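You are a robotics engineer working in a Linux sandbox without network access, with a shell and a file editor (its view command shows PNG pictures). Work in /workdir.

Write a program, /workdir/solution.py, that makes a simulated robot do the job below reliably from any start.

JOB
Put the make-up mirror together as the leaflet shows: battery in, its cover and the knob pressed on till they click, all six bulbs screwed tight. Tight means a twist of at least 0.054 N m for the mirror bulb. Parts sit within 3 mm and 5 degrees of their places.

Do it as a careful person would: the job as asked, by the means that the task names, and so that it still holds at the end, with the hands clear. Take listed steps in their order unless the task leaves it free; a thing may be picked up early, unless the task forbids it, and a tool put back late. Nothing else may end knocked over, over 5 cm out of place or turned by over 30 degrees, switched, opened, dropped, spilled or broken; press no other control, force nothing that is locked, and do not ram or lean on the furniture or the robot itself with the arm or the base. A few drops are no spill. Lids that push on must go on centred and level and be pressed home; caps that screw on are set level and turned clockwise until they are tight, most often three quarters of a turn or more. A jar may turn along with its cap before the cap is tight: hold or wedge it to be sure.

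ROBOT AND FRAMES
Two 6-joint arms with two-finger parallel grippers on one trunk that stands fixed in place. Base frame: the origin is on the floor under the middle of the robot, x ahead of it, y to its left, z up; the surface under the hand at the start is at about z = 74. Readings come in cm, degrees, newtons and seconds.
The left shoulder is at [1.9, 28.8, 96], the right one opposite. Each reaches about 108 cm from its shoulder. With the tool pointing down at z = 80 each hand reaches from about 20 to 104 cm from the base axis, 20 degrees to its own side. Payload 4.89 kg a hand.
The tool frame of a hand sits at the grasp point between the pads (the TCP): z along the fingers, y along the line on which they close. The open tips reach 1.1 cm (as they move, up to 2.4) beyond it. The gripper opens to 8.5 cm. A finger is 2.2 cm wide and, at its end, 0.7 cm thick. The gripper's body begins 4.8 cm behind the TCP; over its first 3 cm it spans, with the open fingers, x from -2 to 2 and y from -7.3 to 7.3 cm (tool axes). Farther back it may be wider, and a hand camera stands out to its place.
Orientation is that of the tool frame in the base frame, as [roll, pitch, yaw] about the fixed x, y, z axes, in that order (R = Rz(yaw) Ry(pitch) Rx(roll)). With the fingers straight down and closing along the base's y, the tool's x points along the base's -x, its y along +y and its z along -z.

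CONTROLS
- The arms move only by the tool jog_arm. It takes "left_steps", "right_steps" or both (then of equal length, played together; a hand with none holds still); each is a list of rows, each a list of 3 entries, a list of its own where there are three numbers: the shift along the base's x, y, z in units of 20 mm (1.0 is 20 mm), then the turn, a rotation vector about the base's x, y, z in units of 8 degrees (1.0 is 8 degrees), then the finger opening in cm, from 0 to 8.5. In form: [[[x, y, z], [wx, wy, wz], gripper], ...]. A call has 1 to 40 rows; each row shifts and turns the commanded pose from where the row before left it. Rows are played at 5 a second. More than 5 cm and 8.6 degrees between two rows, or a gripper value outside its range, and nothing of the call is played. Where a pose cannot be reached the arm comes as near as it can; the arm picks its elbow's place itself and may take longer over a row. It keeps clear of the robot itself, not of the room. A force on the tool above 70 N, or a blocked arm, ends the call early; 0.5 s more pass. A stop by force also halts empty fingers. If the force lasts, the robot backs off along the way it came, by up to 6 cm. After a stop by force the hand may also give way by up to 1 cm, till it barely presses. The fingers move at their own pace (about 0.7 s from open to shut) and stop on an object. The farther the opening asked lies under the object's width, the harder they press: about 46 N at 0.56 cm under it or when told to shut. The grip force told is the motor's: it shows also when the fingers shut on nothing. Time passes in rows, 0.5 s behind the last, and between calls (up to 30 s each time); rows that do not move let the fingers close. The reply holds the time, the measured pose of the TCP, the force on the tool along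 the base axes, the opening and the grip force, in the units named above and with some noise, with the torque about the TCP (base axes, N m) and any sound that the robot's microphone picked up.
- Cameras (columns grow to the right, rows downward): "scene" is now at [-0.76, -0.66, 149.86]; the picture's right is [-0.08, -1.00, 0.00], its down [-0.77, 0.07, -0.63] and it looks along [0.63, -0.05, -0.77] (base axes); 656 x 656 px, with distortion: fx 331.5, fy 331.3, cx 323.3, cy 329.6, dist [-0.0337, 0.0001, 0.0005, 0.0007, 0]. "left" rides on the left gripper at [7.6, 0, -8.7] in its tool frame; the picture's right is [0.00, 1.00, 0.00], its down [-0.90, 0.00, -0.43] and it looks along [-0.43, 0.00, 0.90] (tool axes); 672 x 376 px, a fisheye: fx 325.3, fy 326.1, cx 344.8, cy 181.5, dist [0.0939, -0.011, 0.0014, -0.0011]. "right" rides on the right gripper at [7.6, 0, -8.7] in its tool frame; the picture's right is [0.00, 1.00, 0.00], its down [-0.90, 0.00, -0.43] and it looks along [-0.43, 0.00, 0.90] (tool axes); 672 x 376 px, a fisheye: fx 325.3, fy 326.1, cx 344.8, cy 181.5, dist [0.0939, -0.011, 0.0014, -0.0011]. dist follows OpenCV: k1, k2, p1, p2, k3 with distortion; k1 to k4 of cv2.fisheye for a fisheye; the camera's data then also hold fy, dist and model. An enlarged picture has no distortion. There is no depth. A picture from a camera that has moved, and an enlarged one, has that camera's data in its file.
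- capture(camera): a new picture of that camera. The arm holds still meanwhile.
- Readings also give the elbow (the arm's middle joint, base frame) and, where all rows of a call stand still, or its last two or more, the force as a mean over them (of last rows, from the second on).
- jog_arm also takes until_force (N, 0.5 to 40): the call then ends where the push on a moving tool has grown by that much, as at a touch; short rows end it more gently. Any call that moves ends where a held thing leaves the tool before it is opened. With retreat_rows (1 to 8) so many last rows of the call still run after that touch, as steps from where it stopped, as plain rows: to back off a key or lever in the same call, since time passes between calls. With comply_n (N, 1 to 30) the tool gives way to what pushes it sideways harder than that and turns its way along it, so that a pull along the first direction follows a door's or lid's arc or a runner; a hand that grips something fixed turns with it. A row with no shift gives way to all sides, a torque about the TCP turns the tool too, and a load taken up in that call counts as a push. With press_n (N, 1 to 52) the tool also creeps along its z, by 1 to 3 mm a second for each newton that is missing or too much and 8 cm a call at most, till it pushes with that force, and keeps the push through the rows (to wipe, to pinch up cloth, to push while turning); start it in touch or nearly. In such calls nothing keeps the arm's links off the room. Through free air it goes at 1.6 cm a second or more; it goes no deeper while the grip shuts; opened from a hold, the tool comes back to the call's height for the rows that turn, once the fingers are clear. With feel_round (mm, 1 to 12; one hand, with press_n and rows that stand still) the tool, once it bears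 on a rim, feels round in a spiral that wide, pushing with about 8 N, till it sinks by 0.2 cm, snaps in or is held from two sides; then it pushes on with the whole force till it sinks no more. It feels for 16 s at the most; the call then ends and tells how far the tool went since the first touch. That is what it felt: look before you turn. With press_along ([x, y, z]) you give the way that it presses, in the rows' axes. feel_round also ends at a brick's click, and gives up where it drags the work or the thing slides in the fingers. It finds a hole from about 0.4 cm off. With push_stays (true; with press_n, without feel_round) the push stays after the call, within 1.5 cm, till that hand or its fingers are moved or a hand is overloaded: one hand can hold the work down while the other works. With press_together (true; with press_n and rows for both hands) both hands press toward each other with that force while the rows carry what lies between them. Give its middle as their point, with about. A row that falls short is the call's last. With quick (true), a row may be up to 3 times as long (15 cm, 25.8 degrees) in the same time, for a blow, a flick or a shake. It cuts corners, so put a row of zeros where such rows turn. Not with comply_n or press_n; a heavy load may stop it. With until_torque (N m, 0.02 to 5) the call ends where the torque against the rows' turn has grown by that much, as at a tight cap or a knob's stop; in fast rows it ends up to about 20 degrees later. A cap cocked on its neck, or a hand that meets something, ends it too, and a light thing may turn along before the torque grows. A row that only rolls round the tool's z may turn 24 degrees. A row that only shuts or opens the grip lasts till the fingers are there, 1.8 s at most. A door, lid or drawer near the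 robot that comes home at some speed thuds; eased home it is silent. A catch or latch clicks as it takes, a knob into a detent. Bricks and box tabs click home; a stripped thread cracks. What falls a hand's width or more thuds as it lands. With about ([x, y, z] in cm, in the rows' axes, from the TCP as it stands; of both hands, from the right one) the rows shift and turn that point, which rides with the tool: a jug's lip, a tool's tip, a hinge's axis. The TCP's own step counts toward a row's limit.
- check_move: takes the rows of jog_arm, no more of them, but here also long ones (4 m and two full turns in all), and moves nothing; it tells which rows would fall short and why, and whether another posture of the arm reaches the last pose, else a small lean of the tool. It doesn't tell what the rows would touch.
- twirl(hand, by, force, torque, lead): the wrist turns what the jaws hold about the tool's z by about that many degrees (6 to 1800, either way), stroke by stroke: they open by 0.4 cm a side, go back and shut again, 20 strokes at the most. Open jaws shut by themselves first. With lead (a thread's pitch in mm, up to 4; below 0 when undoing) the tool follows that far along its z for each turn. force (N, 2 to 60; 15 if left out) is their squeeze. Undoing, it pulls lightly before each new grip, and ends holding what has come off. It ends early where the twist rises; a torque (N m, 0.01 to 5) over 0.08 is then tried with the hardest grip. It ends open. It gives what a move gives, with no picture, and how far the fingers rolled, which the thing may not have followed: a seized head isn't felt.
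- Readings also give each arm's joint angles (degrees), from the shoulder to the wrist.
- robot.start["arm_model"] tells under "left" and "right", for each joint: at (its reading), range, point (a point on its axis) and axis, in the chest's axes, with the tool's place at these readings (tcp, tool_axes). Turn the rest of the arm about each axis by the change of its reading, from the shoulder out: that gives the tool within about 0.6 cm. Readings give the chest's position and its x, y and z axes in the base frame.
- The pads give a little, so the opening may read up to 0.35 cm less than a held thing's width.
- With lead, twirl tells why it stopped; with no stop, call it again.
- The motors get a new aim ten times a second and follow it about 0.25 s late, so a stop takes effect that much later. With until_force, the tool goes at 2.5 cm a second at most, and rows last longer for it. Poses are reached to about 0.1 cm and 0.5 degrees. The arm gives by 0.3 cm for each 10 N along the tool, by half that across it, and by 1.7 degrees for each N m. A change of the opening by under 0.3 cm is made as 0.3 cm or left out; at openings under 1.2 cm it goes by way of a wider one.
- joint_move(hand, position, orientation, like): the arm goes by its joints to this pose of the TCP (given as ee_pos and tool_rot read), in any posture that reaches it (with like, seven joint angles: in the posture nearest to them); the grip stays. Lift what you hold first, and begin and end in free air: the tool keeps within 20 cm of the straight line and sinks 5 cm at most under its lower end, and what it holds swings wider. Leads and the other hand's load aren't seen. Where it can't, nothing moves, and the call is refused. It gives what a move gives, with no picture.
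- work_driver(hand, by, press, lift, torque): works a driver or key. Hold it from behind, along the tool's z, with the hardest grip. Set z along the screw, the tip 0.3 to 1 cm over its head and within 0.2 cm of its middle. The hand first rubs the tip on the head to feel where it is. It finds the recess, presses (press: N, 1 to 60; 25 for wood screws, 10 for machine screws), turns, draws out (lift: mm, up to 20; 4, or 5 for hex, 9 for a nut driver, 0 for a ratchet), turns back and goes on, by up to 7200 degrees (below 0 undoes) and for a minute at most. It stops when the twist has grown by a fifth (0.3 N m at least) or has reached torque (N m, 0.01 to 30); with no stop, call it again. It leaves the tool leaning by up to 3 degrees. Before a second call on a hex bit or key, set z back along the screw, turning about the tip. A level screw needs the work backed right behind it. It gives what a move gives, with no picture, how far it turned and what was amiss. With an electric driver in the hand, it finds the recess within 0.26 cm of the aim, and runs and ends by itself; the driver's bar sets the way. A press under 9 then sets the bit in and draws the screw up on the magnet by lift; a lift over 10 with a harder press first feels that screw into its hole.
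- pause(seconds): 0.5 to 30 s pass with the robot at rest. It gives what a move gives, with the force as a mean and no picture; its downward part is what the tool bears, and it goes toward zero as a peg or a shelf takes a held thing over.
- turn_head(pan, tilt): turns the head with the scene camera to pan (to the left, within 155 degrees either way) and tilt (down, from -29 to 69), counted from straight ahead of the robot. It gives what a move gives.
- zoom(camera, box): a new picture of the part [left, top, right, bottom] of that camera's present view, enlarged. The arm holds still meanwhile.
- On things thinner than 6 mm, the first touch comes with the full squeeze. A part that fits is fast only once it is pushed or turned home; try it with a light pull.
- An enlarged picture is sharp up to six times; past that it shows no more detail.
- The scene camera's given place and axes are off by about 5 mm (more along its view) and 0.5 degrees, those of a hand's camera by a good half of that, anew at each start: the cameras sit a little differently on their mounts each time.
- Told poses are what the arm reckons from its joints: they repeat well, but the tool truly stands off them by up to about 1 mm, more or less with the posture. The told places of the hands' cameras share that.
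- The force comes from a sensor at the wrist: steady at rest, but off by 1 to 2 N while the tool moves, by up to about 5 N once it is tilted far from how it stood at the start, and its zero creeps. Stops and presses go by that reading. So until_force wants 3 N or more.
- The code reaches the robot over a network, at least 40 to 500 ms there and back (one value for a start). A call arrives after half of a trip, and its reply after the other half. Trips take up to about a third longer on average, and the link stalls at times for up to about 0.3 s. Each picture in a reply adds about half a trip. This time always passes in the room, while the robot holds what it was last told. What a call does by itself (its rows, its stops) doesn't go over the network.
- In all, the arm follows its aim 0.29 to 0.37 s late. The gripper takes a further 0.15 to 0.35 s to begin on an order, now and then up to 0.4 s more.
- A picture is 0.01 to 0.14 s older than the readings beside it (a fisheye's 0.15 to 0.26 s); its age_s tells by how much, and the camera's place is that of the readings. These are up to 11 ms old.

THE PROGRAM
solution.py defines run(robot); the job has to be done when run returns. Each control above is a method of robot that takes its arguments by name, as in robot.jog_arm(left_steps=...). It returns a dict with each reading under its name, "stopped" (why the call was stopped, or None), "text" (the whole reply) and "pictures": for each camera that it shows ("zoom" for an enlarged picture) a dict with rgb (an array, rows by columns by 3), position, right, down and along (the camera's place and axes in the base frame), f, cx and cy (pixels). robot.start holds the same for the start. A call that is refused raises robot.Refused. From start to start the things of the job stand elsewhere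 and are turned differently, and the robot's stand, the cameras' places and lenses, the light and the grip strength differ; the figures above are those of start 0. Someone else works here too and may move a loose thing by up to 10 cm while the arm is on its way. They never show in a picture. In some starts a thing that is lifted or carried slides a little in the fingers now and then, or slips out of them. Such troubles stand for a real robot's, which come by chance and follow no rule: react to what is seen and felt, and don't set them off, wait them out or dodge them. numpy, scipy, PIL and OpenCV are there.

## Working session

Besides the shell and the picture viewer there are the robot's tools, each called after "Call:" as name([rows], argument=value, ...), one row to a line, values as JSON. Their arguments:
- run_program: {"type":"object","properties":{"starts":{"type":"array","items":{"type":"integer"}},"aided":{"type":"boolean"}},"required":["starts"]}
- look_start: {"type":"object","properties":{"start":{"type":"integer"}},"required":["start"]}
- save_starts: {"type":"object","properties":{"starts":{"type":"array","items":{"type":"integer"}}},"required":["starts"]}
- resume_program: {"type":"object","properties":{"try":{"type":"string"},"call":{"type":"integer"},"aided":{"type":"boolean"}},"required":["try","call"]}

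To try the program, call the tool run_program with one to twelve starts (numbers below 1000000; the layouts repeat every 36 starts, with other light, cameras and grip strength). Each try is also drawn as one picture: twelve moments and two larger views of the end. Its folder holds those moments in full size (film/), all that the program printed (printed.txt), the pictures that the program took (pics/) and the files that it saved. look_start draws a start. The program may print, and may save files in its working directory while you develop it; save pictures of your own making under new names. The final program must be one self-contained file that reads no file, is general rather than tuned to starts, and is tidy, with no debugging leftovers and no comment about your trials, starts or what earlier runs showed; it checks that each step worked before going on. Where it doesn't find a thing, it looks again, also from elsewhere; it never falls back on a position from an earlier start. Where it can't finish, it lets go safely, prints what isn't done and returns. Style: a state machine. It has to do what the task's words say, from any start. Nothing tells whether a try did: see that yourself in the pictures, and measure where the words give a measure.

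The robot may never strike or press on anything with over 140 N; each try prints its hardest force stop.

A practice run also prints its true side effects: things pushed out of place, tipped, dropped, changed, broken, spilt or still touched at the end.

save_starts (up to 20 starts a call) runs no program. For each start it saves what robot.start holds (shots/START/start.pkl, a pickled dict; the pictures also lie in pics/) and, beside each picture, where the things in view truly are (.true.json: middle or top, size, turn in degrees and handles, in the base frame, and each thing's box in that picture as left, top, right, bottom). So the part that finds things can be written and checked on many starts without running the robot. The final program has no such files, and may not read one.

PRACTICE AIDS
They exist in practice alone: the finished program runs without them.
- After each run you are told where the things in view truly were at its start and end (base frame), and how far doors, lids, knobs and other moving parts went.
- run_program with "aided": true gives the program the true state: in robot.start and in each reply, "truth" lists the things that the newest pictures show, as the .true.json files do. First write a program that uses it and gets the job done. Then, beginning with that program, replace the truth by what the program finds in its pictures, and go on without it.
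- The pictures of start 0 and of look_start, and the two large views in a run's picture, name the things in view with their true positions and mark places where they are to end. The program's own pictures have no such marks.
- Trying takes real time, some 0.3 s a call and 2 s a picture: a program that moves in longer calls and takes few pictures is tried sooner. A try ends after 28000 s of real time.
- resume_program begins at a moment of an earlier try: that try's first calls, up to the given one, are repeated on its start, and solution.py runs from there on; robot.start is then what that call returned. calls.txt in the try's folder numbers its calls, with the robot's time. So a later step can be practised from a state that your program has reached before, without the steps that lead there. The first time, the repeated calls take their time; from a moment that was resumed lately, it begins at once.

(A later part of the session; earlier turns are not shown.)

View /workdir/runs/045_start3023/film.png

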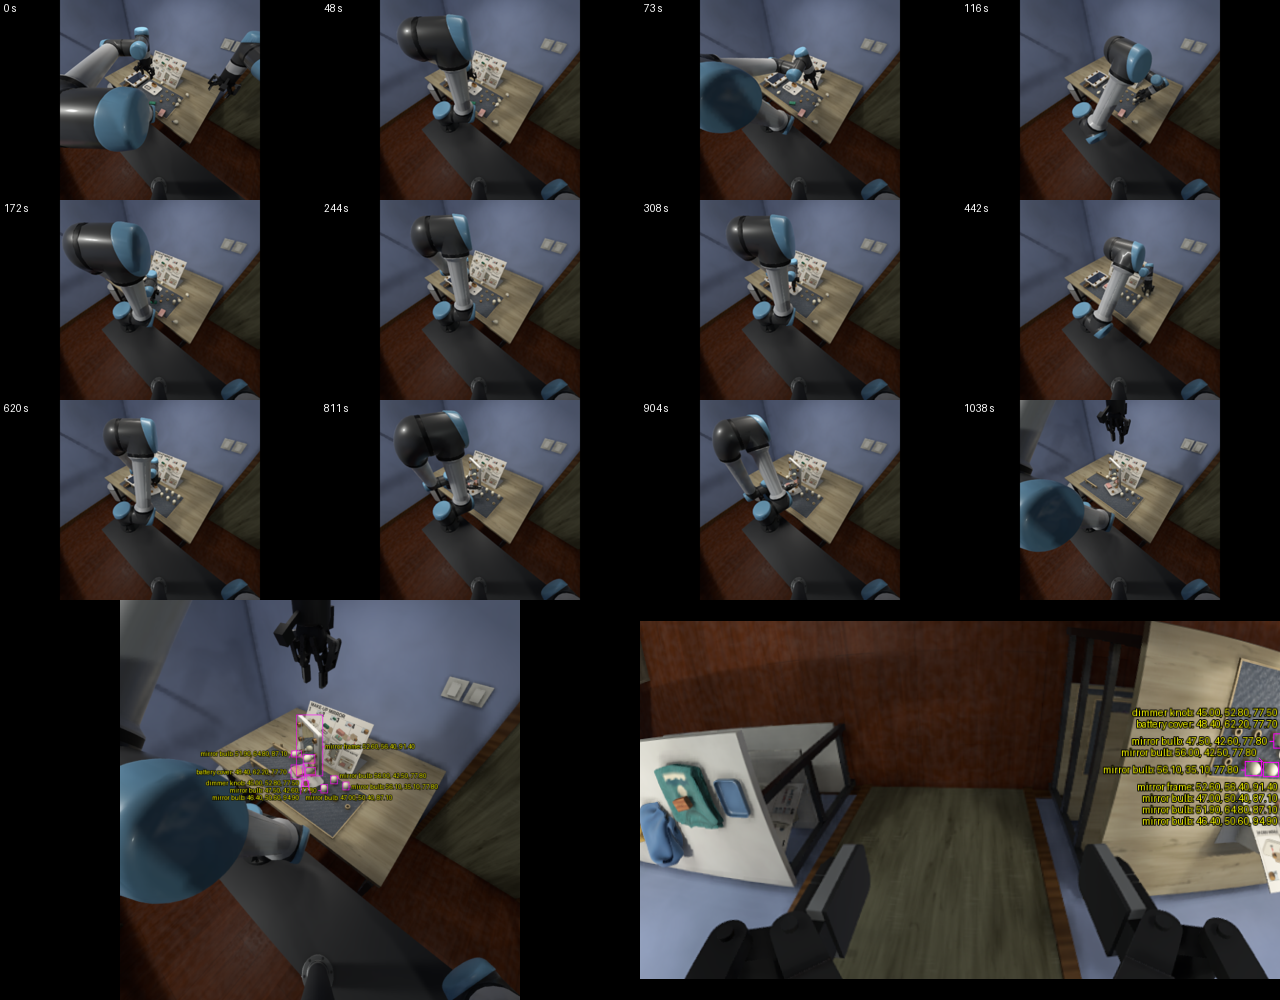

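```bash
cd /workdir; ls; wc -l solution.py dev/src/*; cmp solution.py dev/final_v4.py && echo same; ls runs | tail -15
```

```text
__pycache__
dev
pics
runs
sheet0.png
sheet12.png
sheet18.png
sheet6.png
shots
solution.py
start0
t1.py
t2.py
t3.py
t4.py
v1.png
v2.png
  2400 solution.py
   382 dev/src/a_geom.py
   187 dev/src/b_kit.py
   321 dev/src/c_plan.py
   361 dev/src/d_see.py
   222 dev/src/da_find.py
   129 dev/src/e_arms.py
   602 dev/src/f_work.py
   236 dev/src/g_job.py
  4840 total
same
044_start134
044_start139
044_start141
045_start3012
045_start3013
045_start3014
045_start3015
045_start3016
045_start3017
045_start3018
045_start3019
045_start3020
045_start3021
045_start3022
045_start3023
```

```bash
cd /workdir; cat dev/src/g_job.py
```

```text
# ---------------------------------------------------------------- the state machine

MOST_MOVES = 70
MOST_SETBACKS = 30
TROUBLES = (Setback, ValueError)    # the latter comes from a fit or a plan that has nothing to work on


class Job:
    """Each state does one step and gives the state to go on with.

    A state whose work is done already just passes on, so after a setback the job runs through them anew.
    """

    def __init__(self, robot):
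        self.worker = Worker(robot)
        self.scene = self.worker.scene
        self.views = []         # pictures from above, until the leaflet has been measured in them
        self.tries_to_free = 0

    def run(self):
        state, setbacks = self.locate, 0
        while state and setbacks < MOST_SETBACKS and self.worker.moves < MOST_MOVES:
            try:
                state = state()
            except TROUBLES as setback:
                print(f'{state.__name__}: {setback}')
                note('SETBACK', state.__name__, setback)  # DEV
                state, setbacks = self.recover, setbacks + 1
        self.finish()

    # -- states

    def locate(self):
        if not self.scene.things:
            self.views = self.worker.locate()
        return self.calibrate

    def calibrate(self):
        for hand in reversed(HANDS):
            if hand not in self.worker.calibrated:
                self.worker.calibrate(hand)
        return self.survey

    def survey(self):
        for thing in self.scene.things:
            if thing.lost:
                self.worker.find_again(thing)
        views = self.worker.survey()
        if self.views:
            for view in self.views:
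                view.correct(self.worker.arms.mount_error[view.hand])
            self.scene.one('leaflet').pose, _ = find_leaflet(self.views + views, self.scene.one('board').pose)
            self.views = []
            note('things', items=[(t.kind, t.pose) for t in self.scene.things[1:]])  # DEV
        return self.secure_bulbs

    def secure_bulbs(self):
        """Before the board is touched, stands up the bulbs that could roll off its edge and away."""
        scene = self.scene
        loose = [thing for thing in scene.things if thing.kind in SIZE and thing.place is None]
        for bulb in sorted(scene.lying_bulbs(), key=scene.room_to_roll) if len(loose) == len(SIZE) else []:
            goals = [goal for goal in scene.standing_goals(bulb)
                     if all(distance(goal.pose, part.pose) > 9 for part in loose)]
            if scene.room_to_roll(bulb) < 1.5 and (plan := scene.transfer(bulb, goals)):
                self.worker.take(bulb, plan)
                self.worker.put(goals)
                return self.secure_bulbs
        return self.insert_battery

    def insert_battery(self):
        return self.press_cover if self.seat('battery') else self.insert_battery

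    def press_cover(self):
        return self.press_knob if self.seat('cover') and self.press('cover') else self.press_cover

    def press_knob(self):
        return self.stand_bulbs if self.seat('knob') and self.press('knob') else self.press_knob

    def stand_bulbs(self):
        """Stands the bulbs in their rings, from where they can be taken end on, while the frame is out of the way."""
        scene = self.scene
        if scene.one('frame').place is None and scene.lying_bulbs():
            if (self.move_one_of(scene.lying_bulbs(), scene.standing_goals)
                    or self.shift_foot(scene.foot_place([0], FOOT_ASIDE, Scene.frees_a_bulb))
                    or self.pick_out(scene.lying_bulbs(), scene.standing_goals)):
                return self.stand_bulbs
        return self.place_foot

    def place_foot(self):
        """Measures the foot anew, and shifts it a little if the arms could not get at all sockets as it stands."""
        if self.scene.one('frame').place is None:
            self.worker.find_again(self.scene.one('foot'))
            for _ in range(3):
                if not self.shift_foot(self.scene.better_foot_place()):
                    break
        return self.raise_frame

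    def raise_frame(self):
        return self.screw_bulbs if self.seat('frame') else self.raise_frame

    def screw_bulbs(self):
        frame = self.scene.one('frame')
        for index in self.open_sockets():
            plan = self.scene.screwing(frame.pose, index)
            if plan is None:
                continue
            if self.scene.at(('socket', index)):
                self.worker.tighten(index, plan)
            elif self.fetch_bulb(plan):
                self.worker.start_thread(index)
            return self.screw_bulbs
        return None

    def recover(self):
        """Empties the hand."""
        if self.worker.held:
            self.tries_to_free += 1
            self.worker.check_hold()
            if self.tries_to_free > 3:
                self.worker.set_down()
            self.worker.set_aside()
        self.tries_to_free = 0
        frame = self.scene.one('frame')
        if frame and frame.place == 'seat':     # make sure that it still stands
            frame.lost = True
        return self.locate

    def finish(self):
        """Lets go of everything, draws both arms back and tells what is not done."""
        for step in [self.recover] * 4 + [self.worker.park]:
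            try:
                step()
            except TROUBLES as setback:
                print(f'finish: {setback}')
        left = [kind for kind in SEAT if not self.is_done(kind)] + [f'bulb {i + 1}' for i in self.open_sockets()]
        print('Not done: ' + ', '.join(left) if left else 'The mirror is put together.')

    # -- what the states share

    def is_done(self, kind):
        thing = self.scene.one(kind)
        return thing is not None and thing.place == 'seat' and (thing.fast or kind in ('battery', 'frame'))

    def open_sockets(self):
        bulbs = [self.scene.at(('socket', index)) for index in range(len(SOCKETS))]
        return [index for index, bulb in enumerate(bulbs) if bulb is None or not bulb.fast]

    def seat(self, kind):
        """Brings a part to its seat on the foot, or a step nearer to that; tells whether it is there."""
        thing = self.scene.one(kind)
        if thing is None:
            raise Setback(f'the {kind} was not found')
        goals_for = self.scene.righting_goals if tumbled(kind, thing.pose) else lambda _: self.scene.seat_goals(kind)
        if not (thing.place or self.move_one_of([thing], goals_for) or self.make_way(thing)
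                or self.pick_out([thing], goals_for)):
            raise self.worker.lose(thing, 'cannot be reached')
        return thing.place == 'seat'

    def press(self, kind):
        thing = self.scene.one(kind)
        if not thing.fast:
            self.worker.press(thing)
        return thing.fast

    def move_one_of(self, things, goals_for, slack=0.0):
        """Takes the handiest of the things to one of its goals, or else to where that can be done from."""
        for parks in (PARKS[:1], PARKS[1:]):
            plans = [(self.scene.transfer(thing, goals_for(thing), parks=parks, slack=slack), thing) for thing in things]
            if any(plan for plan, _ in plans):
                plan, thing = min((option for option in plans if option[0]), key=lambda option: option[0].cost)
                goals = goals_for(thing)
                self.worker.take(thing, plan)
                self.worker.put(goals)
                return True
        for thing in things:
            plan = self.scene.relay(thing, goals_for(thing), slack)
            if plan:
                self.worker.take(thing, plan)
                self.worker.put([plan.goal])
                return True
        return False

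    def pick_out(self, things, goals_for):
        """The last resort for things in a tight spot: the fingers may brush what stands around them."""
        return any(self.move_one_of(things, goals_for, slack) for slack in (0.2, 0.45))

    def shift_foot(self, goal):
        """Takes the foot to a goal, if there is one, and tells whether it did."""
        foot = self.scene.one('foot')
        if goal is None or not self.move_one_of([foot], lambda _: [goal]):
            return False
        foot.lost = True
        self.worker.find_again(foot)
        return True

    def make_way(self, thing):
        """Moves the nearest loose part away from a thing that no hand can get at; tells whether it did."""
        def away(other):
            rings = self.scene.standing_goals(other) if other.kind == 'bulb' else []
            return rings or [goal for goal in self.scene.resting_goals(other) if distance(goal.pose, thing.pose) > 12]

        loose = [other for other in self.scene.things if other.kind in COUNT and other is not thing
                 and other.place is None and distance(other.pose, thing.pose) < (20 if other.kind == 'bulb' else 12)]
        loose.sort(key=lambda other: distance(other.pose, thing.pose))
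        return any(self.move_one_of([other], away) for other in loose)

    def fetch_bulb(self, screwing):
        """Takes a standing bulb with the hand that is to screw it in, or first brings one within its reach."""
        scene = self.scene

        def lifting(bulb, ring):
            source = bulb.pose if bulb.place == ('ring', ring) else scene.ring_pose(ring)
            return scene.transfer(bulb, scene.ring_goals([ring]), [screwing.hand], [screwing.park], source)

        spare = [bulb for bulb in scene.every('bulb') if bulb.place is None or bulb.place[0] == 'ring']
        if not spare:
            raise Setback('a bulb was not found')
        plans = [(lifting(bulb, bulb.place[1]), bulb) for bulb in spare if bulb.place]
        if any(plan for plan, _ in plans):
            plan, bulb = min((option for option in plans if option[0]), key=lambda option: option[0].cost)
            self.worker.take(bulb, plan)
            return True
        handy = {bulb: [ring for ring in scene.free_rings(bulb) if lifting(bulb, ring)] for bulb in spare}
        goals_for = {bulb: scene.ring_goals(rings) for bulb, rings in handy.items()}.get
        if not (self.move_one_of(spare, goals_for) or self.pick_out(spare, goals_for)):
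            raise self.worker.lose(spare[0], 'cannot be reached')
        return False


def run(robot):
    note.start(robot); job = Job(robot); note.worker = job.worker; note.restore(job.worker)  # DEV
    try: return job.run()  # DEV
    finally: note.end()  # DEV
    Job(robot).run()
```

```bash
cd /workdir; cat dev/src/c_plan.py
```

```text
# ---------------------------------------------------------------- choosing arm, grasp and posture

JAW_PLAY = 1.1          # how much wider than a part the jaws open
LIFT = 2.5
BACK_OFF = 3.5          # how far the open jaws draw back from a part
SLACK = 0.2             # how much of the planned room may be lost to what the close look shows
FRAME_DROPS = (0.3, 0.9, 1.5)   # heights over its seat at which the frame may be let go
STROKE_STEP = 15.0
TWIRL_ROOM = 120.0      # the least turn that the wrist needs to twirl
FRAME_SWAYS = motion([(0, 0, 0.6, 2, 1, 0), (0, 0, 0.6, -2, -1, 0), (0, 0, -0.6, 0, 0, 0)])
FOOT_SHIFTS = [(0, 4.2), (2, 3.7), (-2, 3.7), (3.5, 2.3), (4.2, 0), (-4.2, 0), (0, -4.2), (0, 2), (0, 0), (-1, 0)]
FOOT_ASIDE = [(3, -3), (0, -4.2), (4.2, 0), (-3, -3)]     # away from a bulb that lies behind it
FOOT_TURNS = (0, 10, -10, 24, -24, 27, -27, 40, -40, 55, -55)
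UNSEEN_TABLE = block((90, 0, 52), (140, 300, 100))


@dataclass
class Goal:
    """Where a part is to be let go, in the frame of the thing that takes it, and how far above that it hovers."""
    base: Thing
    offset: np.ndarray
    place: object = None
    hover: float = 2.0
    dislike: float = 0.0
    back_off: float = BACK_OFF

    @property
    def pose(self):
        return self.base.pose @ self.offset


@dataclass
class Transfer:
    hand: str
    park: np.ndarray    # joint angles of the other arm
    grasp: Grasp
    sign: float         # the way that the wrist is bent
    goal: Goal
    cost: float
    slack: float        # how much less room than usual the fingers have around the thing


@dataclass
class Stroke:
    hand: str
    park: np.ndarray
    sign: float
    start: float        # the bulb's clockwise angle in its socket when the turn begins
    length: float


def opening_for(width):
    return min(width + JAW_PLAY, 8.5)


def pick_stations(source, grasps):
    return source @ np.array([[grasp.tool, grasp.tool @ shift(0, 0, -2.5), grasp.look] for grasp in grasps])


def put_stations(goals, tools):
    """Where the hand lets go, hovers and backs off to, for goals and the tool's poses in the part's frame."""
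    tools = np.array([goal.pose for goal in goals]) @ tools
    raised = motion([(0, 0, goal.hover, 0, 0, 0) for goal in goals]) @ tools
    return np.stack([tools, raised, tools @ motion([(0, 0, -goal.back_off, 0, 0, 0) for goal in goals])], 1)


def in_socket(frame, index, depth=BULB_TIP - BULB_COLLAR):
    """Pose of a bulb whose tip is that deep in a socket; by default right home."""
    return frame @ shift(*SOCKETS[index], SOCKET_MOUTH + BULB_TIP - depth)


def strain(room, sign, q):
    """How little a posture is liked: for lack of room, a flipped wrist or a stretched elbow."""
    cost = 3 * np.clip(0.4 - room, 0, 0.4) + 0.3 * (sign < 0) + np.clip(40 - np.nan_to_num(q[:, 2]), 0, 40) / 30
    return np.where(room >= 0, cost, np.inf)


def effort(q, other_q):
    return np.nan_to_num(np.abs(q - other_q)) @ np.array([3, 3, 3, 2, 2, 1.5]) / 1000


def postures(space, stations, slack=0.0):
    """Cost, wrist sign and first joint angles for each sequence of tool poses."""
    room, q = space.rate(stations, 1.0, slack)
    sign = np.ones(len(room))
    rest = np.flatnonzero(room < 0)
    if len(rest):
        room[rest], q[rest] = space.rate(stations[rest], -1.0, slack)
        sign[rest] = -1
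    return strain(room, sign, q[:, 0]), sign, q[:, 0]


class Scene:
    """What is known of the things on the table, and what the arms can do among them."""

    def __init__(self):
        self.things = []
        self.snags = []     # points at which the fingers met something on their way to a part

    def every(self, kind):
        return [thing for thing in self.things if thing.kind == kind]

    def one(self, kind):
        return next(iter(self.every(kind)), None)

    def at(self, place):
        return next((thing for thing in self.things if thing.place == place), None)

    def lying_bulbs(self):
        return [bulb for bulb in self.every('bulb') if bulb.place is None]

    def riders(self, thing):
        """The parts that are mounted on a thing and go where it goes."""
        bulbs = [bulb for bulb in self.every('bulb') if bulb.place and bulb.place[0] == 'socket']
        seated = [part for part in self.things if part.place == 'seat']
        return {'frame': bulbs, 'foot': seated + bulbs}.get(thing.kind, [])

    def update(self, thing, pose):
        for rider in self.riders(thing):
            rider.pose = pose @ inverse(thing.pose) @ rider.pose
        thing.pose, thing.lost = pose, False

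    def let_fall(self, thing):
        """Takes it that a thing has dropped straight down and has to be looked for."""
        balls = balls_of(placed(thing.pose, BLOCKS[thing.kind]))
        height = (balls[:, 2] - balls[:, 3] - self.ground_under(balls[:, :3])).min()
        self.update(thing, shift(0, 0, -max(height, 0)) @ thing.pose)
        thing.lost = True

    def blocks(self, *without):
        without = [*without, *(rider for thing in without if thing for rider in self.riders(thing))]
        return [b for thing in self.things if thing not in without for b in placed(thing.pose, BLOCKS[thing.kind])]

    def blockers(self, *without):
        return [(thing.pose, SHAPE[thing.kind]) for thing in self.things if thing not in without]

    def clutter(self):
        """A block over the table in which something may lie that is not known."""
        board = self.one('board')
        return placed(board.pose, [block((0, 0, 0), (130, 70, 12.4))]) if board else [UNSEEN_TABLE]

    def ground_under(self, points):
        """Height of the foot, the board or the table under points."""
        on_foot, on_board = (moved(inverse(self.one(kind).pose), points)[..., :2] for kind in ('foot', 'board'))
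        return np.select([(np.abs(on_foot) < FOOT_SIZE / 2).all(-1),
                          (np.abs(on_board - BOARD_MIDDLE) < BOARD_SIZE / 2).all(-1)],
                         [BOARD_Z + FOOT_HEIGHT, BOARD_Z], TABLE_Z)

    def room_to_roll(self, bulb):
        """How far a lying bulb can roll, to either side, before it drops off the board."""
        ways = np.arange(0, 10, 0.2)
        points = bulb.pose[:3, 3] + np.multiply.outer([ways, -ways], unit(np.cross(bulb.pose[:3, 2], Z)))
        off = (self.ground_under(points.reshape(-1, 3)).reshape(2, -1) < BOARD_Z).any(0)
        return ways[off.argmax()] if off.any() and bulb.pose[2, 3] > BOARD_Z + GLOBE / 2 - 0.4 else np.inf

    def supports(self, kind):
        """The things into or onto which a loose part of this kind may have sunk."""
        return [self.one('board')] + [self.one('foot')] * (kind in SEAT)

    def has_room(self, kind, pose, gap, *without):
        balls = balls_of(placed(pose, BLOCKS[kind]))
        return (block_gaps(balls[:, :3], self.blocks(*without)) - balls[:, 3]).min() > gap

    # -- goals

    def ring_pose(self, index):
        return self.one('board').pose @ shift(*RINGS[index], RING_HEIGHT + BULB_COLLAR)

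    def free_rings(self, bulb):
        return [i for i in range(len(RINGS)) if self.has_room('bulb', self.ring_pose(i), 0.2, self.one('board'), bulb)]

    def ring_goals(self, rings):
        return [Goal(self.one('board'), shift(*RINGS[i], RING_HEIGHT + BULB_COLLAR) @ T, ('ring', i), 2.2)
                for i in rings for T in SAME['bulb']]

    def standing_goals(self, bulb):
        return self.ring_goals(self.free_rings(bulb))

    def seat_goals(self, kind):
        foot = self.one('foot')
        if kind == 'frame':
            return [Goal(foot, shift(0, 0, drop) @ SEAT[kind], 'seat', 4.9 - drop, drop, 4.5) for drop in FRAME_DROPS]
        return [Goal(foot, SEAT[kind] @ T, 'seat', 2.4) for T in SAME[kind]]

    def resting_goals(self, thing, ways=None):
        """Free level places on the board and the table, the nearest first, with the part headed in all directions.

        Battery, cover and knob lie there in any of the given ways, by default as they do now.
        """
        board = self.one('board')
        if thing.kind == 'frame':
            return [Goal(board, FRAME_IN_CRADLE, hover=3.0), Goal(board, FRAME_ON_CRADLE, dislike=0.2)]
        if thing.kind == 'foot':
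            return [Goal(board, FOOT_ON_BOARD)]
        if thing.kind == 'bulb':        # it lies level, or tilted with its thread on the ground
            tilt = angle_between(thing.pose[:3, 2], Z)
            rest = shift(0, 0, 0.12) @ turn(X, tilt) if 60 < tilt < 80 else turn(X, 90)
            rests = [shift(0, 0, RESTING_HEIGHT['bulb']) @ rest
                     @ turn(Z, 90 - np.degrees(np.arctan2(thing.pose[2, 1], thing.pose[2, 0])))]
        else:
            present = max(UPRIGHT + UPSIDE_DOWN + ON_A_SIDE, key=lambda way: way[2, :3] @ thing.pose[2, :3])
            rests = [lying(thing.kind, way) for way in ways or [present]]
        spots = [(x, y, 0) for x in range(-10, 31, 8) for y in (-16, -13)]
        spots += [(x, y, TABLE_Z - BOARD_Z) for x in (42, 48) for y in range(-12, 19, 7)]
        offsets = [shift(*spot) @ turn(Z, angle) @ rest
                   for spot, angle, rest in product(spots, range(0, 360, 45), rests)]
        goals = [Goal(board, offset) for offset in offsets
                 if self.has_room(thing.kind, shift(0, 0, 1) @ board.pose @ offset, 0.5, thing)]
        return sorted(goals, key=lambda goal: distance(goal.pose, thing.pose))

    def righting_goals(self, thing):
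        """Resting places at which a tumbled part is a quarter turn nearer to upright."""
        return self.resting_goals(thing, ON_A_SIDE if thing.pose[2, 2] < -0.5 else UPRIGHT)[:128]

    # -- plans

    def picks(self, thing, source, grasps, hand, park, slack):
        """For each width by which a hand can take a thing: its space, and the grasps with what `postures` tells."""
        wary = 0.15 * sum(np.linalg.norm(snag - source[:3, 3]) < 2.5 for snag in self.snags)
        for width in sorted({grasp.width for grasp in grasps}):
            group = [grasp for grasp in grasps if grasp.width == width]
            space = Space(hand, self.blocks(thing), park, opening_for(width))
            cost, sign, q = postures(space, pick_stations(source, group), slack - wary)
            if np.isfinite(cost).any():
                yield space, group, cost + [grasp.dislike for grasp in group], sign, q

    def transfer(self, thing, goals, hands=HANDS, parks=PARKS[:1], source=None, grasps=None, slack=0.0):
        """The best way for one hand to take a thing to one of the goals, or None."""
        source = thing.pose if source is None else source
        grasps, best = (grasps or grasps_for(thing.kind, source)) if goals else [], None
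        for park, hand in product(parks, hands):
            if best and park is not best.park:
                break
            for space, group, cost, sign, q in self.picks(thing, source, grasps, hand, park, slack):
                order = [i for i in np.argsort(cost) if np.isfinite(cost[i])]
                for first in range(0, len(order), 6):
                    if best and best.cost < cost[order[first]] + 0.3:
                        break
                    index, ends = map(list, zip(*product(order[first:first + 6], goals)))
                    total, _, put_q = postures(space, put_stations(ends, np.array([group[i].tool for i in index])))
                    total += cost[index] + [goal.dislike for goal in ends] + effort(put_q, q[index])
                    k = int(np.argmin(total))
                    if np.isfinite(total[k]) and (best is None or total[k] < best.cost):
                        best = Transfer(hand, park, group[index[k]], sign[index[k]], ends[k], total[k], slack)
        return best

    def relay(self, thing, goals, slack=0.0):
        """A transfer to a resting place from which the thing can be taken to one of the goals, or None."""
        places = [goal for goal in self.resting_goals(thing) if distance(goal.pose, thing.pose) > 1]
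        choices = [grasps for grasps in (grasps_for(thing.kind, thing.pose), makeshift_grasps(thing))
                   if any(any(self.picks(thing, thing.pose, grasps, hand, PARKS[0], slack)) for hand in HANDS)]
        for grasps, first in product(choices, range(0, len(places), 16)):
            batch = places[first:first + 16]
            while step := self.transfer(thing, batch, grasps=grasps, slack=slack):
                if self.transfer(thing, goals, source=step.goal.pose):
                    return step
                batch = [goal for goal in batch if goal is not step.goal]
        return None

    def stroke(self, frame, index, hand, park, tool, held=None, slack=0.0):
        """The longest clockwise turn that a hand can give a bulb at a socket of the frame so placed.

        `tool` is the tool's pose in the bulb's frame.
        """
        bulbs = [b for i in range(len(SOCKETS)) if i != index for b in placed(in_socket(frame, i), BLOCKS['bulb'])]
        blocks = self.blocks(self.one('frame'), held) + placed(frame, BLOCKS['frame']) + bulbs
        space = Space(hand, blocks, park, opening_for(GLOBE))
        angles = np.arange(0, 720, STROKE_STEP)
        rolled = motion([(0, 0, 0, 0, 0, -angle) for angle in angles]) @ tool
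        stations = np.stack([in_socket(frame, index, depth) @ rolled for depth in (-1.5, 1.2)], 1)
        best = Stroke(hand, park, 1.0, 0.0, 0.0)
        for sign in (1.0, -1.0):
            room, q = space.rate(stations, sign, slack)
            joined = (room[1:] >= 0) & (room[:-1] >= 0) & (np.abs(np.diff(q[:, 0], axis=0)).max(1) < 2 * STROKE_STEP)
            run = max(np.split(angles, np.flatnonzero(~joined) + 1), key=len)
            if run[-1] - run[0] > best.length:
                best = Stroke(hand, park, sign, run[0], run[-1] - run[0])
        return best

    def screwing(self, frame, index, hands=HANDS):
        """The hand and posture with the most room to twirl a bulb in that socket, or None."""
        for park in PARKS:
            best = max((self.stroke(frame, index, hand, park, AXIAL_GRASP) for hand in hands), key=lambda s: s.length)
            if best.length >= TWIRL_ROOM:
                return best
        return None

    def can_move(self, thing, goals):
        return bool(self.transfer(thing, goals, parks=PARKS) or self.relay(thing, goals))

    def suits_the_arms(self, sways):
        """Whether the frame can be stood in the foot, and all its sockets got at however it sways."""
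        standing = self.one('foot').pose @ SEAT['frame']
        return (all(self.screwing(standing @ sway, index) for sway in sways for index in range(len(SOCKETS)))
                and self.can_move(self.one('frame'), self.seat_goals('frame')))

    def frees_a_bulb(self):
        return any(self.can_move(bulb, self.standing_goals(bulb)) for bulb in self.lying_bulbs())

    def foot_place(self, turns, shifts, wanted):
        """The first of these places for the foot that gives a scene as wanted, or None."""
        board, foot = self.one('board'), self.one('foot')
        for angle, (x, y) in product(turns, shifts):
            goal, trial = Goal(board, FOOT_ON_BOARD @ shift(x, y, 0) @ turn(Z, angle)), deepcopy(self)
            trial.update(trial.one('foot'), goal.pose)
            if (np.abs(step_between(foot.pose, goal.pose)).max() > 1
                    and self.has_room('foot', shift(0, 0, 0.8) @ goal.pose, 0.2, foot)
                    and wanted(trial) and self.transfer(foot, [goal], parks=PARKS)):
                return goal
        return None

    def better_foot_place(self):
        """The nearest place for the foot that suits the arms; None if its own does, or none does."""
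        for sways in (FRAME_SWAYS, [np.eye(4)]):
            if self.suits_the_arms(sways):
                break
            if goal := self.foot_place(FOOT_TURNS, FOOT_SHIFTS, lambda trial: trial.suits_the_arms(sways)):
                return goal
        return None
```

```bash
cd /workdir; cat dev/src/f_work.py | sed -n 1,330p
```

```text
# ---------------------------------------------------------------- the steps of the job

SURVEY_SPOTS = np.array([(8, -3), (33, 2), (20, 14), (-6, 10), (-14, -10), (20, -14), (44, -10), (42, 22), (-35, 5)])
# How far above its place a part may come to rest and still count as being in it.
ENGAGED = {'battery': 0.3, 'cover': 0.45, 'knob': 0.3, 'bulb': 0.55, 'frame': 1.0}
NUDGES = [(0, 0), (0.17, 0), (-0.17, 0), (0, 0.17), (0, -0.17)]
TIGHT = 0.075           # N m; the job asks for 0.054
PITCH = 0.3
THREAD_START = 0.35     # how deep a bulb's tip goes into a socket before it has to be turned
FIRST_TURN = (75, 240)  # the least and the most that a bulb is turned before it is let go
PULL = 1.5              # N that a bulb has to bear before it is let go


class Worker:
    """The steps of the job. Each checks its result, and raises a Setback if that is wrong."""

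    def __init__(self, robot):
        self.arms, self.scene = Arms(robot), Scene()
        self.hand = HANDS[0]        # the hand at work,
        self.held = None            # the thing in it,
        self.hold = None            # that thing's pose in the tool frame
        self.width = None           # and the width by which it is held
        self.last_seen = None       # where a lost part was last seen
        self.calibrated = []
        self.moves = 0              # how often a thing was taken
        self.rng = np.random.default_rng(0)

    # -- moving

    def space(self, hand, more=(), loaded=True):
        carried = self.held if hand == self.hand else None
        load = placed(self.hold, BLOCKS[carried.kind]) if carried and loaded else []
        return Space(hand, self.scene.blocks(carried) + list(more), self.arms.joints(OTHER[hand]),
                     self.arms.opening(hand), load)

    def route(self, hand, q):
        """A way to these joint angles; a longer one leads up first and passes over whatever may lie about."""
        start, near, high = self.arms.joints(hand), self.space(hand), self.space(hand, self.scene.clutter())
        if np.isnan(q).any() or self.space(hand, loaded=False).gaps(q)[0] < -0.45:
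            return None
        route = near.route(start, q) if np.abs(q - start).max() <= 15 else None
        route = near.high_route(start, q, high) if route is None else route
        if route is not None:
            return route
        out, into = near.wriggle_out(start), near.wriggle_out(q)
        route = near.high_route(out[-1], into[-1], high)
        return None if route is None else [*out, *route, *reversed(into)]

    def travel(self, hand, q):
        """Goes to these joint angles; where the arm strays from the way or is hemmed in, that is planned anew."""
        pace = 0.5 if self.held and self.held.kind in ('frame', 'foot') else 1.0
        for attempt in range(3):
            route = self.route(hand, q)
            if route is None and not self.back_out(hand):
                break
            if route is not None and self.arms.follow(hand, route, pace / (1 + attempt)):
                return
            note('strayed', self.arms.joints(hand), route and np.array(route))  # DEV
        raise Setback(f'there is no free way for the {hand} arm')

    def back_out(self, hand):
        """Feels its way out of a tight spot, back along the fingers or up with a load; tells whether it did."""
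        space, q, tool = self.space(hand), self.arms.joints(hand), self.arms.tool(hand)
        frame_held = hand == self.hand and self.held is not None and self.held.kind == 'frame'
        out = shift(*3 * (Z if frame_held else -tool[:3, 2])) @ tool
        room = space.gaps(q)[0]
        if room > 0.5 or space.rate(out[None, None], np.sign(q[4]))[0][0] < room - 0.3:
            return False
        note('back out', room)  # DEV
        self.arms.line(hand, out, 0.5, 1, until_force=5)
        return True

    def reach(self, tool, sign):
        self.travel(self.hand, backward(self.hand, tool, sign)[0])

    def farthest_behind(self, tool, sign, most, way=None):
        """The pose farthest back, by `most` at the most, for which the arm has room; by default along the fingers."""
        way = -tool[:3, 2] if way is None else way
        tools = np.array([shift(*back * way) @ tool for back in np.arange(most, 1.5, -0.5)])
        return tools[np.argmax(np.minimum(self.space(self.hand).rate(tools[:, None], sign)[0], 0))]

    def release(self, width, most=BACK_OFF, way=None):
        """Opens the jaws a little wider than a thing and draws them back from it."""
        arms, hand = self.arms, self.hand
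        arms.grip(hand, opening_for(width))
        arms.line(hand, self.farthest_behind(arms.tool(hand), np.sign(arms.joints(hand)[4]), most, way), 0.5, 1)

    def set_jaws(self, opening):
        """Opens or shuts the empty jaws; where they have no room for that, the arm first goes to its park."""
        arms, hand = self.arms, self.hand
        if arms.jaws[hand] != opening:
            room = [Space(hand, self.scene.blocks(), arms.joints(OTHER[hand]), width).gaps(arms.joints(hand))[0]
                    for width in np.linspace(arms.jaws[hand], opening, 4)]
            if min(room) < min(room[0] - 0.1, 0.2):
                self.travel(hand, PARKS[0])
            arms.grip(hand, opening)

    def take_turn(self, hand, park=PARKS[0]):
        """Makes this the hand at work, with the other one parked."""
        if np.abs(self.arms.joints(OTHER[hand]) - park).max() > 5:
            if park is not PARKS[0] or self.route(OTHER[hand], park) is None:
                self.travel(hand, PARKS[0])
            self.travel(OTHER[hand], park)
        self.hand = hand

    def park(self):
        self.travel(self.hand, PARKS[0])
        self.travel(OTHER[self.hand], PARKS[0])

    # -- looking

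    def locate(self):
        """Finds board, foot, frame and leaflet from high above."""
        for hand in HANDS:
            tool = self.arms.tool(hand)
            self.arms.line(hand, shift(0, 0, max(110 - tool[2, 3], 0)) @ tool, 4)
        views = []
        for change in ([0, 0, 0, 0, 0, 0], [0, 0, 0, 22, 0, 0], [-25, 0, 0, 0, 0, -25], [20, 0, 0, -15, 0, 20]):
            for hand in HANDS:
                self.travel(hand, PARKS[0] + change)
                views.append(self.arms.picture(hand))
            board, quality = find_board(views)
            note('board', quality, board)  # DEV
            if quality > GOOD_FIT + 0.1:
                break
        if quality < GOOD_FIT - 0.1:
            raise Setback('the parts board was not found')
        self.scene.things = [Thing('board', board), Thing('foot', board @ FOOT_ON_BOARD),
                             Thing('frame', board @ FRAME_IN_CRADLE), Thing('leaflet', find_leaflet(views, board)[0])]
        return views

    def calibrate(self, hand):
        """Learns how the hand's camera is mounted, by turning it round over the board."""
        board, foot, frame = (self.scene.one(kind) for kind in ('board', 'foot', 'frame'))
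        self.take_turn(hand)
        space = self.space(hand, self.scene.clutter())
        for spot in [(0, -3), (8, -3), (15, -2), (23, -2), (30, -4)]:
            q = backward(hand, board.pose @ shift(*spot, 14) @ turn(X, 180), 1.0)[0]
            stations = np.array([[*q[:5], roll] for roll in (-120, 0, 120)])
            if not workable(stations).all() or q[2] < 16 or space.gaps(stations).min() < 1:
                continue
            views = []
            for q in stations:
                self.travel(hand, q)
                views.append(self.arms.picture(hand))
            error, poses, quality = calibrate(views, [foot, board], [foot, frame])
            note('calibrate', hand, quality, step_between(CAMERA, error @ CAMERA), items=[('foot', poses[0])])  # DEV
            if quality > GOOD_FIT:
                self.arms.mount_error[hand] = error
                foot.pose, board.pose = poses
                frame.pose = board.pose @ FRAME_IN_CRADLE
                self.calibrated.append(hand)
                return
        self.scene.things, self.calibrated = [], []
        raise Setback(f'the {hand} camera does not show the board where it seemed to be')

    def look_down_on(self, spot):
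        """A picture from above a spot of the board, or None if no hand can get there."""
        ways = list(product((0, 15, 30), range(0, 360, 45)))
        tools = np.array([self.scene.one('board').pose @ shift(*spot, 0) @ turn(Z, heading) @ turn(X, 180 - lean)
                          @ shift(0, 3, -36) @ inverse(CAMERA) for lean, heading in ways])
        dislike = [lean / 15 + 0.5 * (heading % 180 > 0) for lean, heading in ways]
        options = []
        for hand in HANDS:
            space = Space(hand, self.scene.blocks() + self.scene.clutter(), PARKS[0], 8.5)
            cost, _, q = postures(space, tools[:, None], -1.0)
            cost += dislike + effort(q, self.arms.joints(hand)) + (hand != self.hand)
            options.append((cost.min(), hand, q[cost.argmin()]))
        cost, hand, q = min(options, key=lambda option: option[0])
        if not np.isfinite(cost):
            return None
        self.take_turn(hand)
        self.travel(hand, q)
        self.set_jaws(8.5)
        return self.arms.picture(hand)

    def spot_of(self, pose):
        return moved(inverse(self.scene.one('board').pose), pose[:3, 3])[:2]

    def missing(self):
        return [kind for kind, count in COUNT.items() if len(self.scene.every(kind)) < count]

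    def survey(self):
        """Looks from one spot after the other until all loose parts are known; gives the views."""
        spots, fallen = SURVEY_SPOTS, self.last_seen is not None
        if fallen:
            near = self.spot_of(self.last_seen)
            spots = [near, *sorted(spots + self.rng.uniform(-4, 4, spots.shape), key=lambda s: np.hypot(*(s - near)))]
        views = []
        for spot in spots:
            view = self.look_down_on(spot) if self.missing() else None
            if view is None:
                continue
            views.append(view)
            note('survey', spot, view=view)  # DEV
            for kind in self.missing():
                misses = 0
                for point in likely_spots(view, self.scene, kind, fallen):
                    thing = recognise(self.arms.enlarged(self.hand, point, 5.5), self.scene, kind, point, fallen)
                    misses += thing is None
                    self.scene.things += [thing] if thing else []
                    if kind not in self.missing() or misses == 2:
                        break
        self.last_seen = self.scene.one('foot').pose
        return views

    def find_again(self, thing):
        """Looks for the foot or the frame around where it was; the frame may stand in the foot or lie."""
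        for aside in ((0, 0), (7, -7), (-7, -7), (20, -8), (-20, -8), (0, -20)):
            spot = self.spot_of(thing.pose) + aside
            view = self.look_down_on(spot)
            if view is None:
                continue
            if thing.kind == 'frame' and (pose := find_standing(view, self.scene)) is not None:
                thing.place = 'seat'
                return self.scene.update(thing, pose)
            pose, quality = find_moved(view, self.scene, thing, spot)
            note('find again', thing.kind, quality, view=view, items=[(thing.kind, pose)])  # DEV
            if quality > GOOD_FIT + 0.1:
                thing.place = None
                return self.scene.update(thing, pose)
        if thing.place is None:
            raise Setback(f'the {thing.kind} was not found')
        thing.lost = False
        self.find_again(self.scene.one('foot'))     # the whole mirror may have been moved

    def lose(self, thing, why):
        """Forgets where a thing is, so that it is looked for again."""
        if thing is self.held:
            self.scene.update(thing, self.arms.tool(self.hand) @ self.hold)
            self.held = None
        self.last_seen, thing.lost, thing.place = thing.pose, True, None
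        if thing.kind in COUNT:
            self.scene.things.remove(thing)
        return Setback(f'the {thing.kind} {why}')

    def look_again_at(self, thing):
        """Measures a thing from close by."""
        blockers = self.scene.blockers(thing)
        if thing.kind in ('frame', 'foot'):
            view = self.arms.picture(self.hand)
            pose, quality = fit_large(view, thing.kind, [thing.pose], blockers)
        else:
            view = self.arms.enlarged(self.hand, thing.pose[:3, 3], 6.0)
            if thing.place is None:
                pose, quality = fit_loose(view, self.scene, thing.kind, [thing.pose], blockers)
            else:
                pose, quality = fit([view], SHAPE[thing.kind], thing.pose, (0.15, 0.15, 0.02, 1, 1, 0), blockers)
        note('again', thing.kind, quality, step_between(thing.pose, pose), view=view, items=[(thing.kind, pose)])  # DEV
        if quality < GOOD_FIT or (thing.place is not None and distance(pose, thing.pose) > 0.6):
            raise self.lose(thing, 'is not where it was')
        self.scene.update(thing, pose)

    def look_at_held(self, view):
        """Measures how the held thing sits between the pads, be it as it was taken or after a slide."""
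        kind, tool = self.held.kind, self.arms.tool(self.hand)
        about = tool @ shift(*self.hold[:3, 3]) if kind in COUNT else tool
        doubt = (0.15, 0.03, 0.1, 3, 4, 3) if kind == 'bulb' else (0.15, 0.03, 0.02, 0.1, 0.2, 0.3)
        slide = np.array([0.55, 0, 0.45, 0, 10, 0])
        blockers = [(bulb.pose, SHAPE['bulb']) for bulb in self.scene.every('bulb') if bulb is not self.held]
        pose, quality = fit([view], SHAPE[kind], tool @ self.hold, doubt, blockers, about)
        slid, slid_quality = fit([view], SHAPE[kind], tool @ self.hold, doubt + slide, blockers, about)
        note('held', kind, quality, slid_quality, step_between(self.hold, inverse(tool) @ pose), step_between(self.hold, inverse(tool) @ slid), view=view, items=[(kind, pose), (kind, slid)])  # DEV
        if slid_quality > quality + (0.08 if kind in SIZE else 0.05 if kind == 'bulb' else 0):
            pose, quality = slid, slid_quality
        if quality < 0.3:
            raise Setback(f'the {kind} cannot be made out between the fingers')
        self.hold = inverse(tool) @ pose

    def look_at_goal(self, goal):
        """Measures the held thing, and under it the thing that is to take it."""
        held, base = self.held, goal.base
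        view = (self.arms.enlarged(self.hand, goal.pose[:3, 3], 9) if held.kind in COUNT
                else self.arms.picture(self.hand))
        self.look_at_held(view)
        if goal.place is None or held.kind == 'frame':      # the frame hides the foot
            return
        blockers = self.scene.blockers(base, held) + [(view.tool @ self.hold, SHAPE[held.kind])]
        seen, quality = fit([view], SHAPE[base.kind], base.pose, (0.25, 0.25, 0, 0, 0, 0.6), blockers,
                            shift(*goal.pose[:3, 3]))
        note('base', base.kind, quality, step_between(base.pose, seen), view=view, items=[(base.kind, seen)])  # DEV
        if quality > GOOD_FIT:
            self.scene.update(base, seen)
        elif held.kind in SIZE:
            base.lost = True
            raise Setback('the foot is not where it was')

    # -- taking and putting

    def check_hold(self):
        if abs(self.arms.opening(self.hand) - self.width) > 0.6 or self.arms.squeeze(self.hand) < 4:
            raise self.give_up_hold('is no longer held')

    def give_up_hold(self, why):
        """Frees the hand of what it held, or still holds badly."""
        thing = self.held
        setback = self.lose(thing, why)
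        self.release(self.width)
        self.scene.let_fall(thing)
        return setback

    def take(self, thing, plan):
        """Looks at the thing from close by, grips it and lifts it."""
        arms, hand, grasp = self.arms, plan.hand, plan.grasp
        self.moves += 1
        note('take', thing.kind, hand, plan.cost, grasp.dislike, plan.sign, plan.park[0], plan.goal.place)  # DEV
        self.take_turn(hand, plan.park)
        self.set_jaws(opening_for(grasp.width))
        self.reach(thing.pose @ grasp.look, plan.sign)
        self.look_again_at(thing)
        space = Space(hand, self.scene.blocks(thing), plan.park, opening_for(grasp.width))
        if space.rate(pick_stations(thing.pose, [grasp]), plan.sign, SLACK + plan.slack)[0][0] < 0:
            raise Setback(f'the {thing.kind} lies differently from what was planned for')
        tool = thing.pose @ grasp.tool
        arms.settle(hand, tool @ shift(0, 0, -2.5), 0.1)
        if arms.line(hand, tool, 0.3, 1, until_force=6):
            arms.line(hand, arms.tool(hand) @ shift(0, 0, -3), 0.7, 1)
            self.scene.snags.append(thing.pose[:3, 3])
            raise self.lose(thing, 'lies differently: the fingers met something')
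        arms.settle(hand, tool, 0.08)
        arms.grip(hand, grasp.width - 0.4 if thing.kind == 'bulb' else 0)
        note('gripped', thing.kind, arms.opening(hand), arms.now[hand + '_gripper_force'], arms.force(hand))  # DEV
        self.held, self.width, thing.place = thing, grasp.width, None
        self.hold = inverse(arms.tool(hand)) @ thing.pose
        self.hold[1, 3] = inverse(grasp.tool)[1, 3]
        self.check_hold()
        arms.line(hand, shift(0, 0, LIFT) @ arms.tool(hand), 0.5, 1)
        self.check_hold()
```

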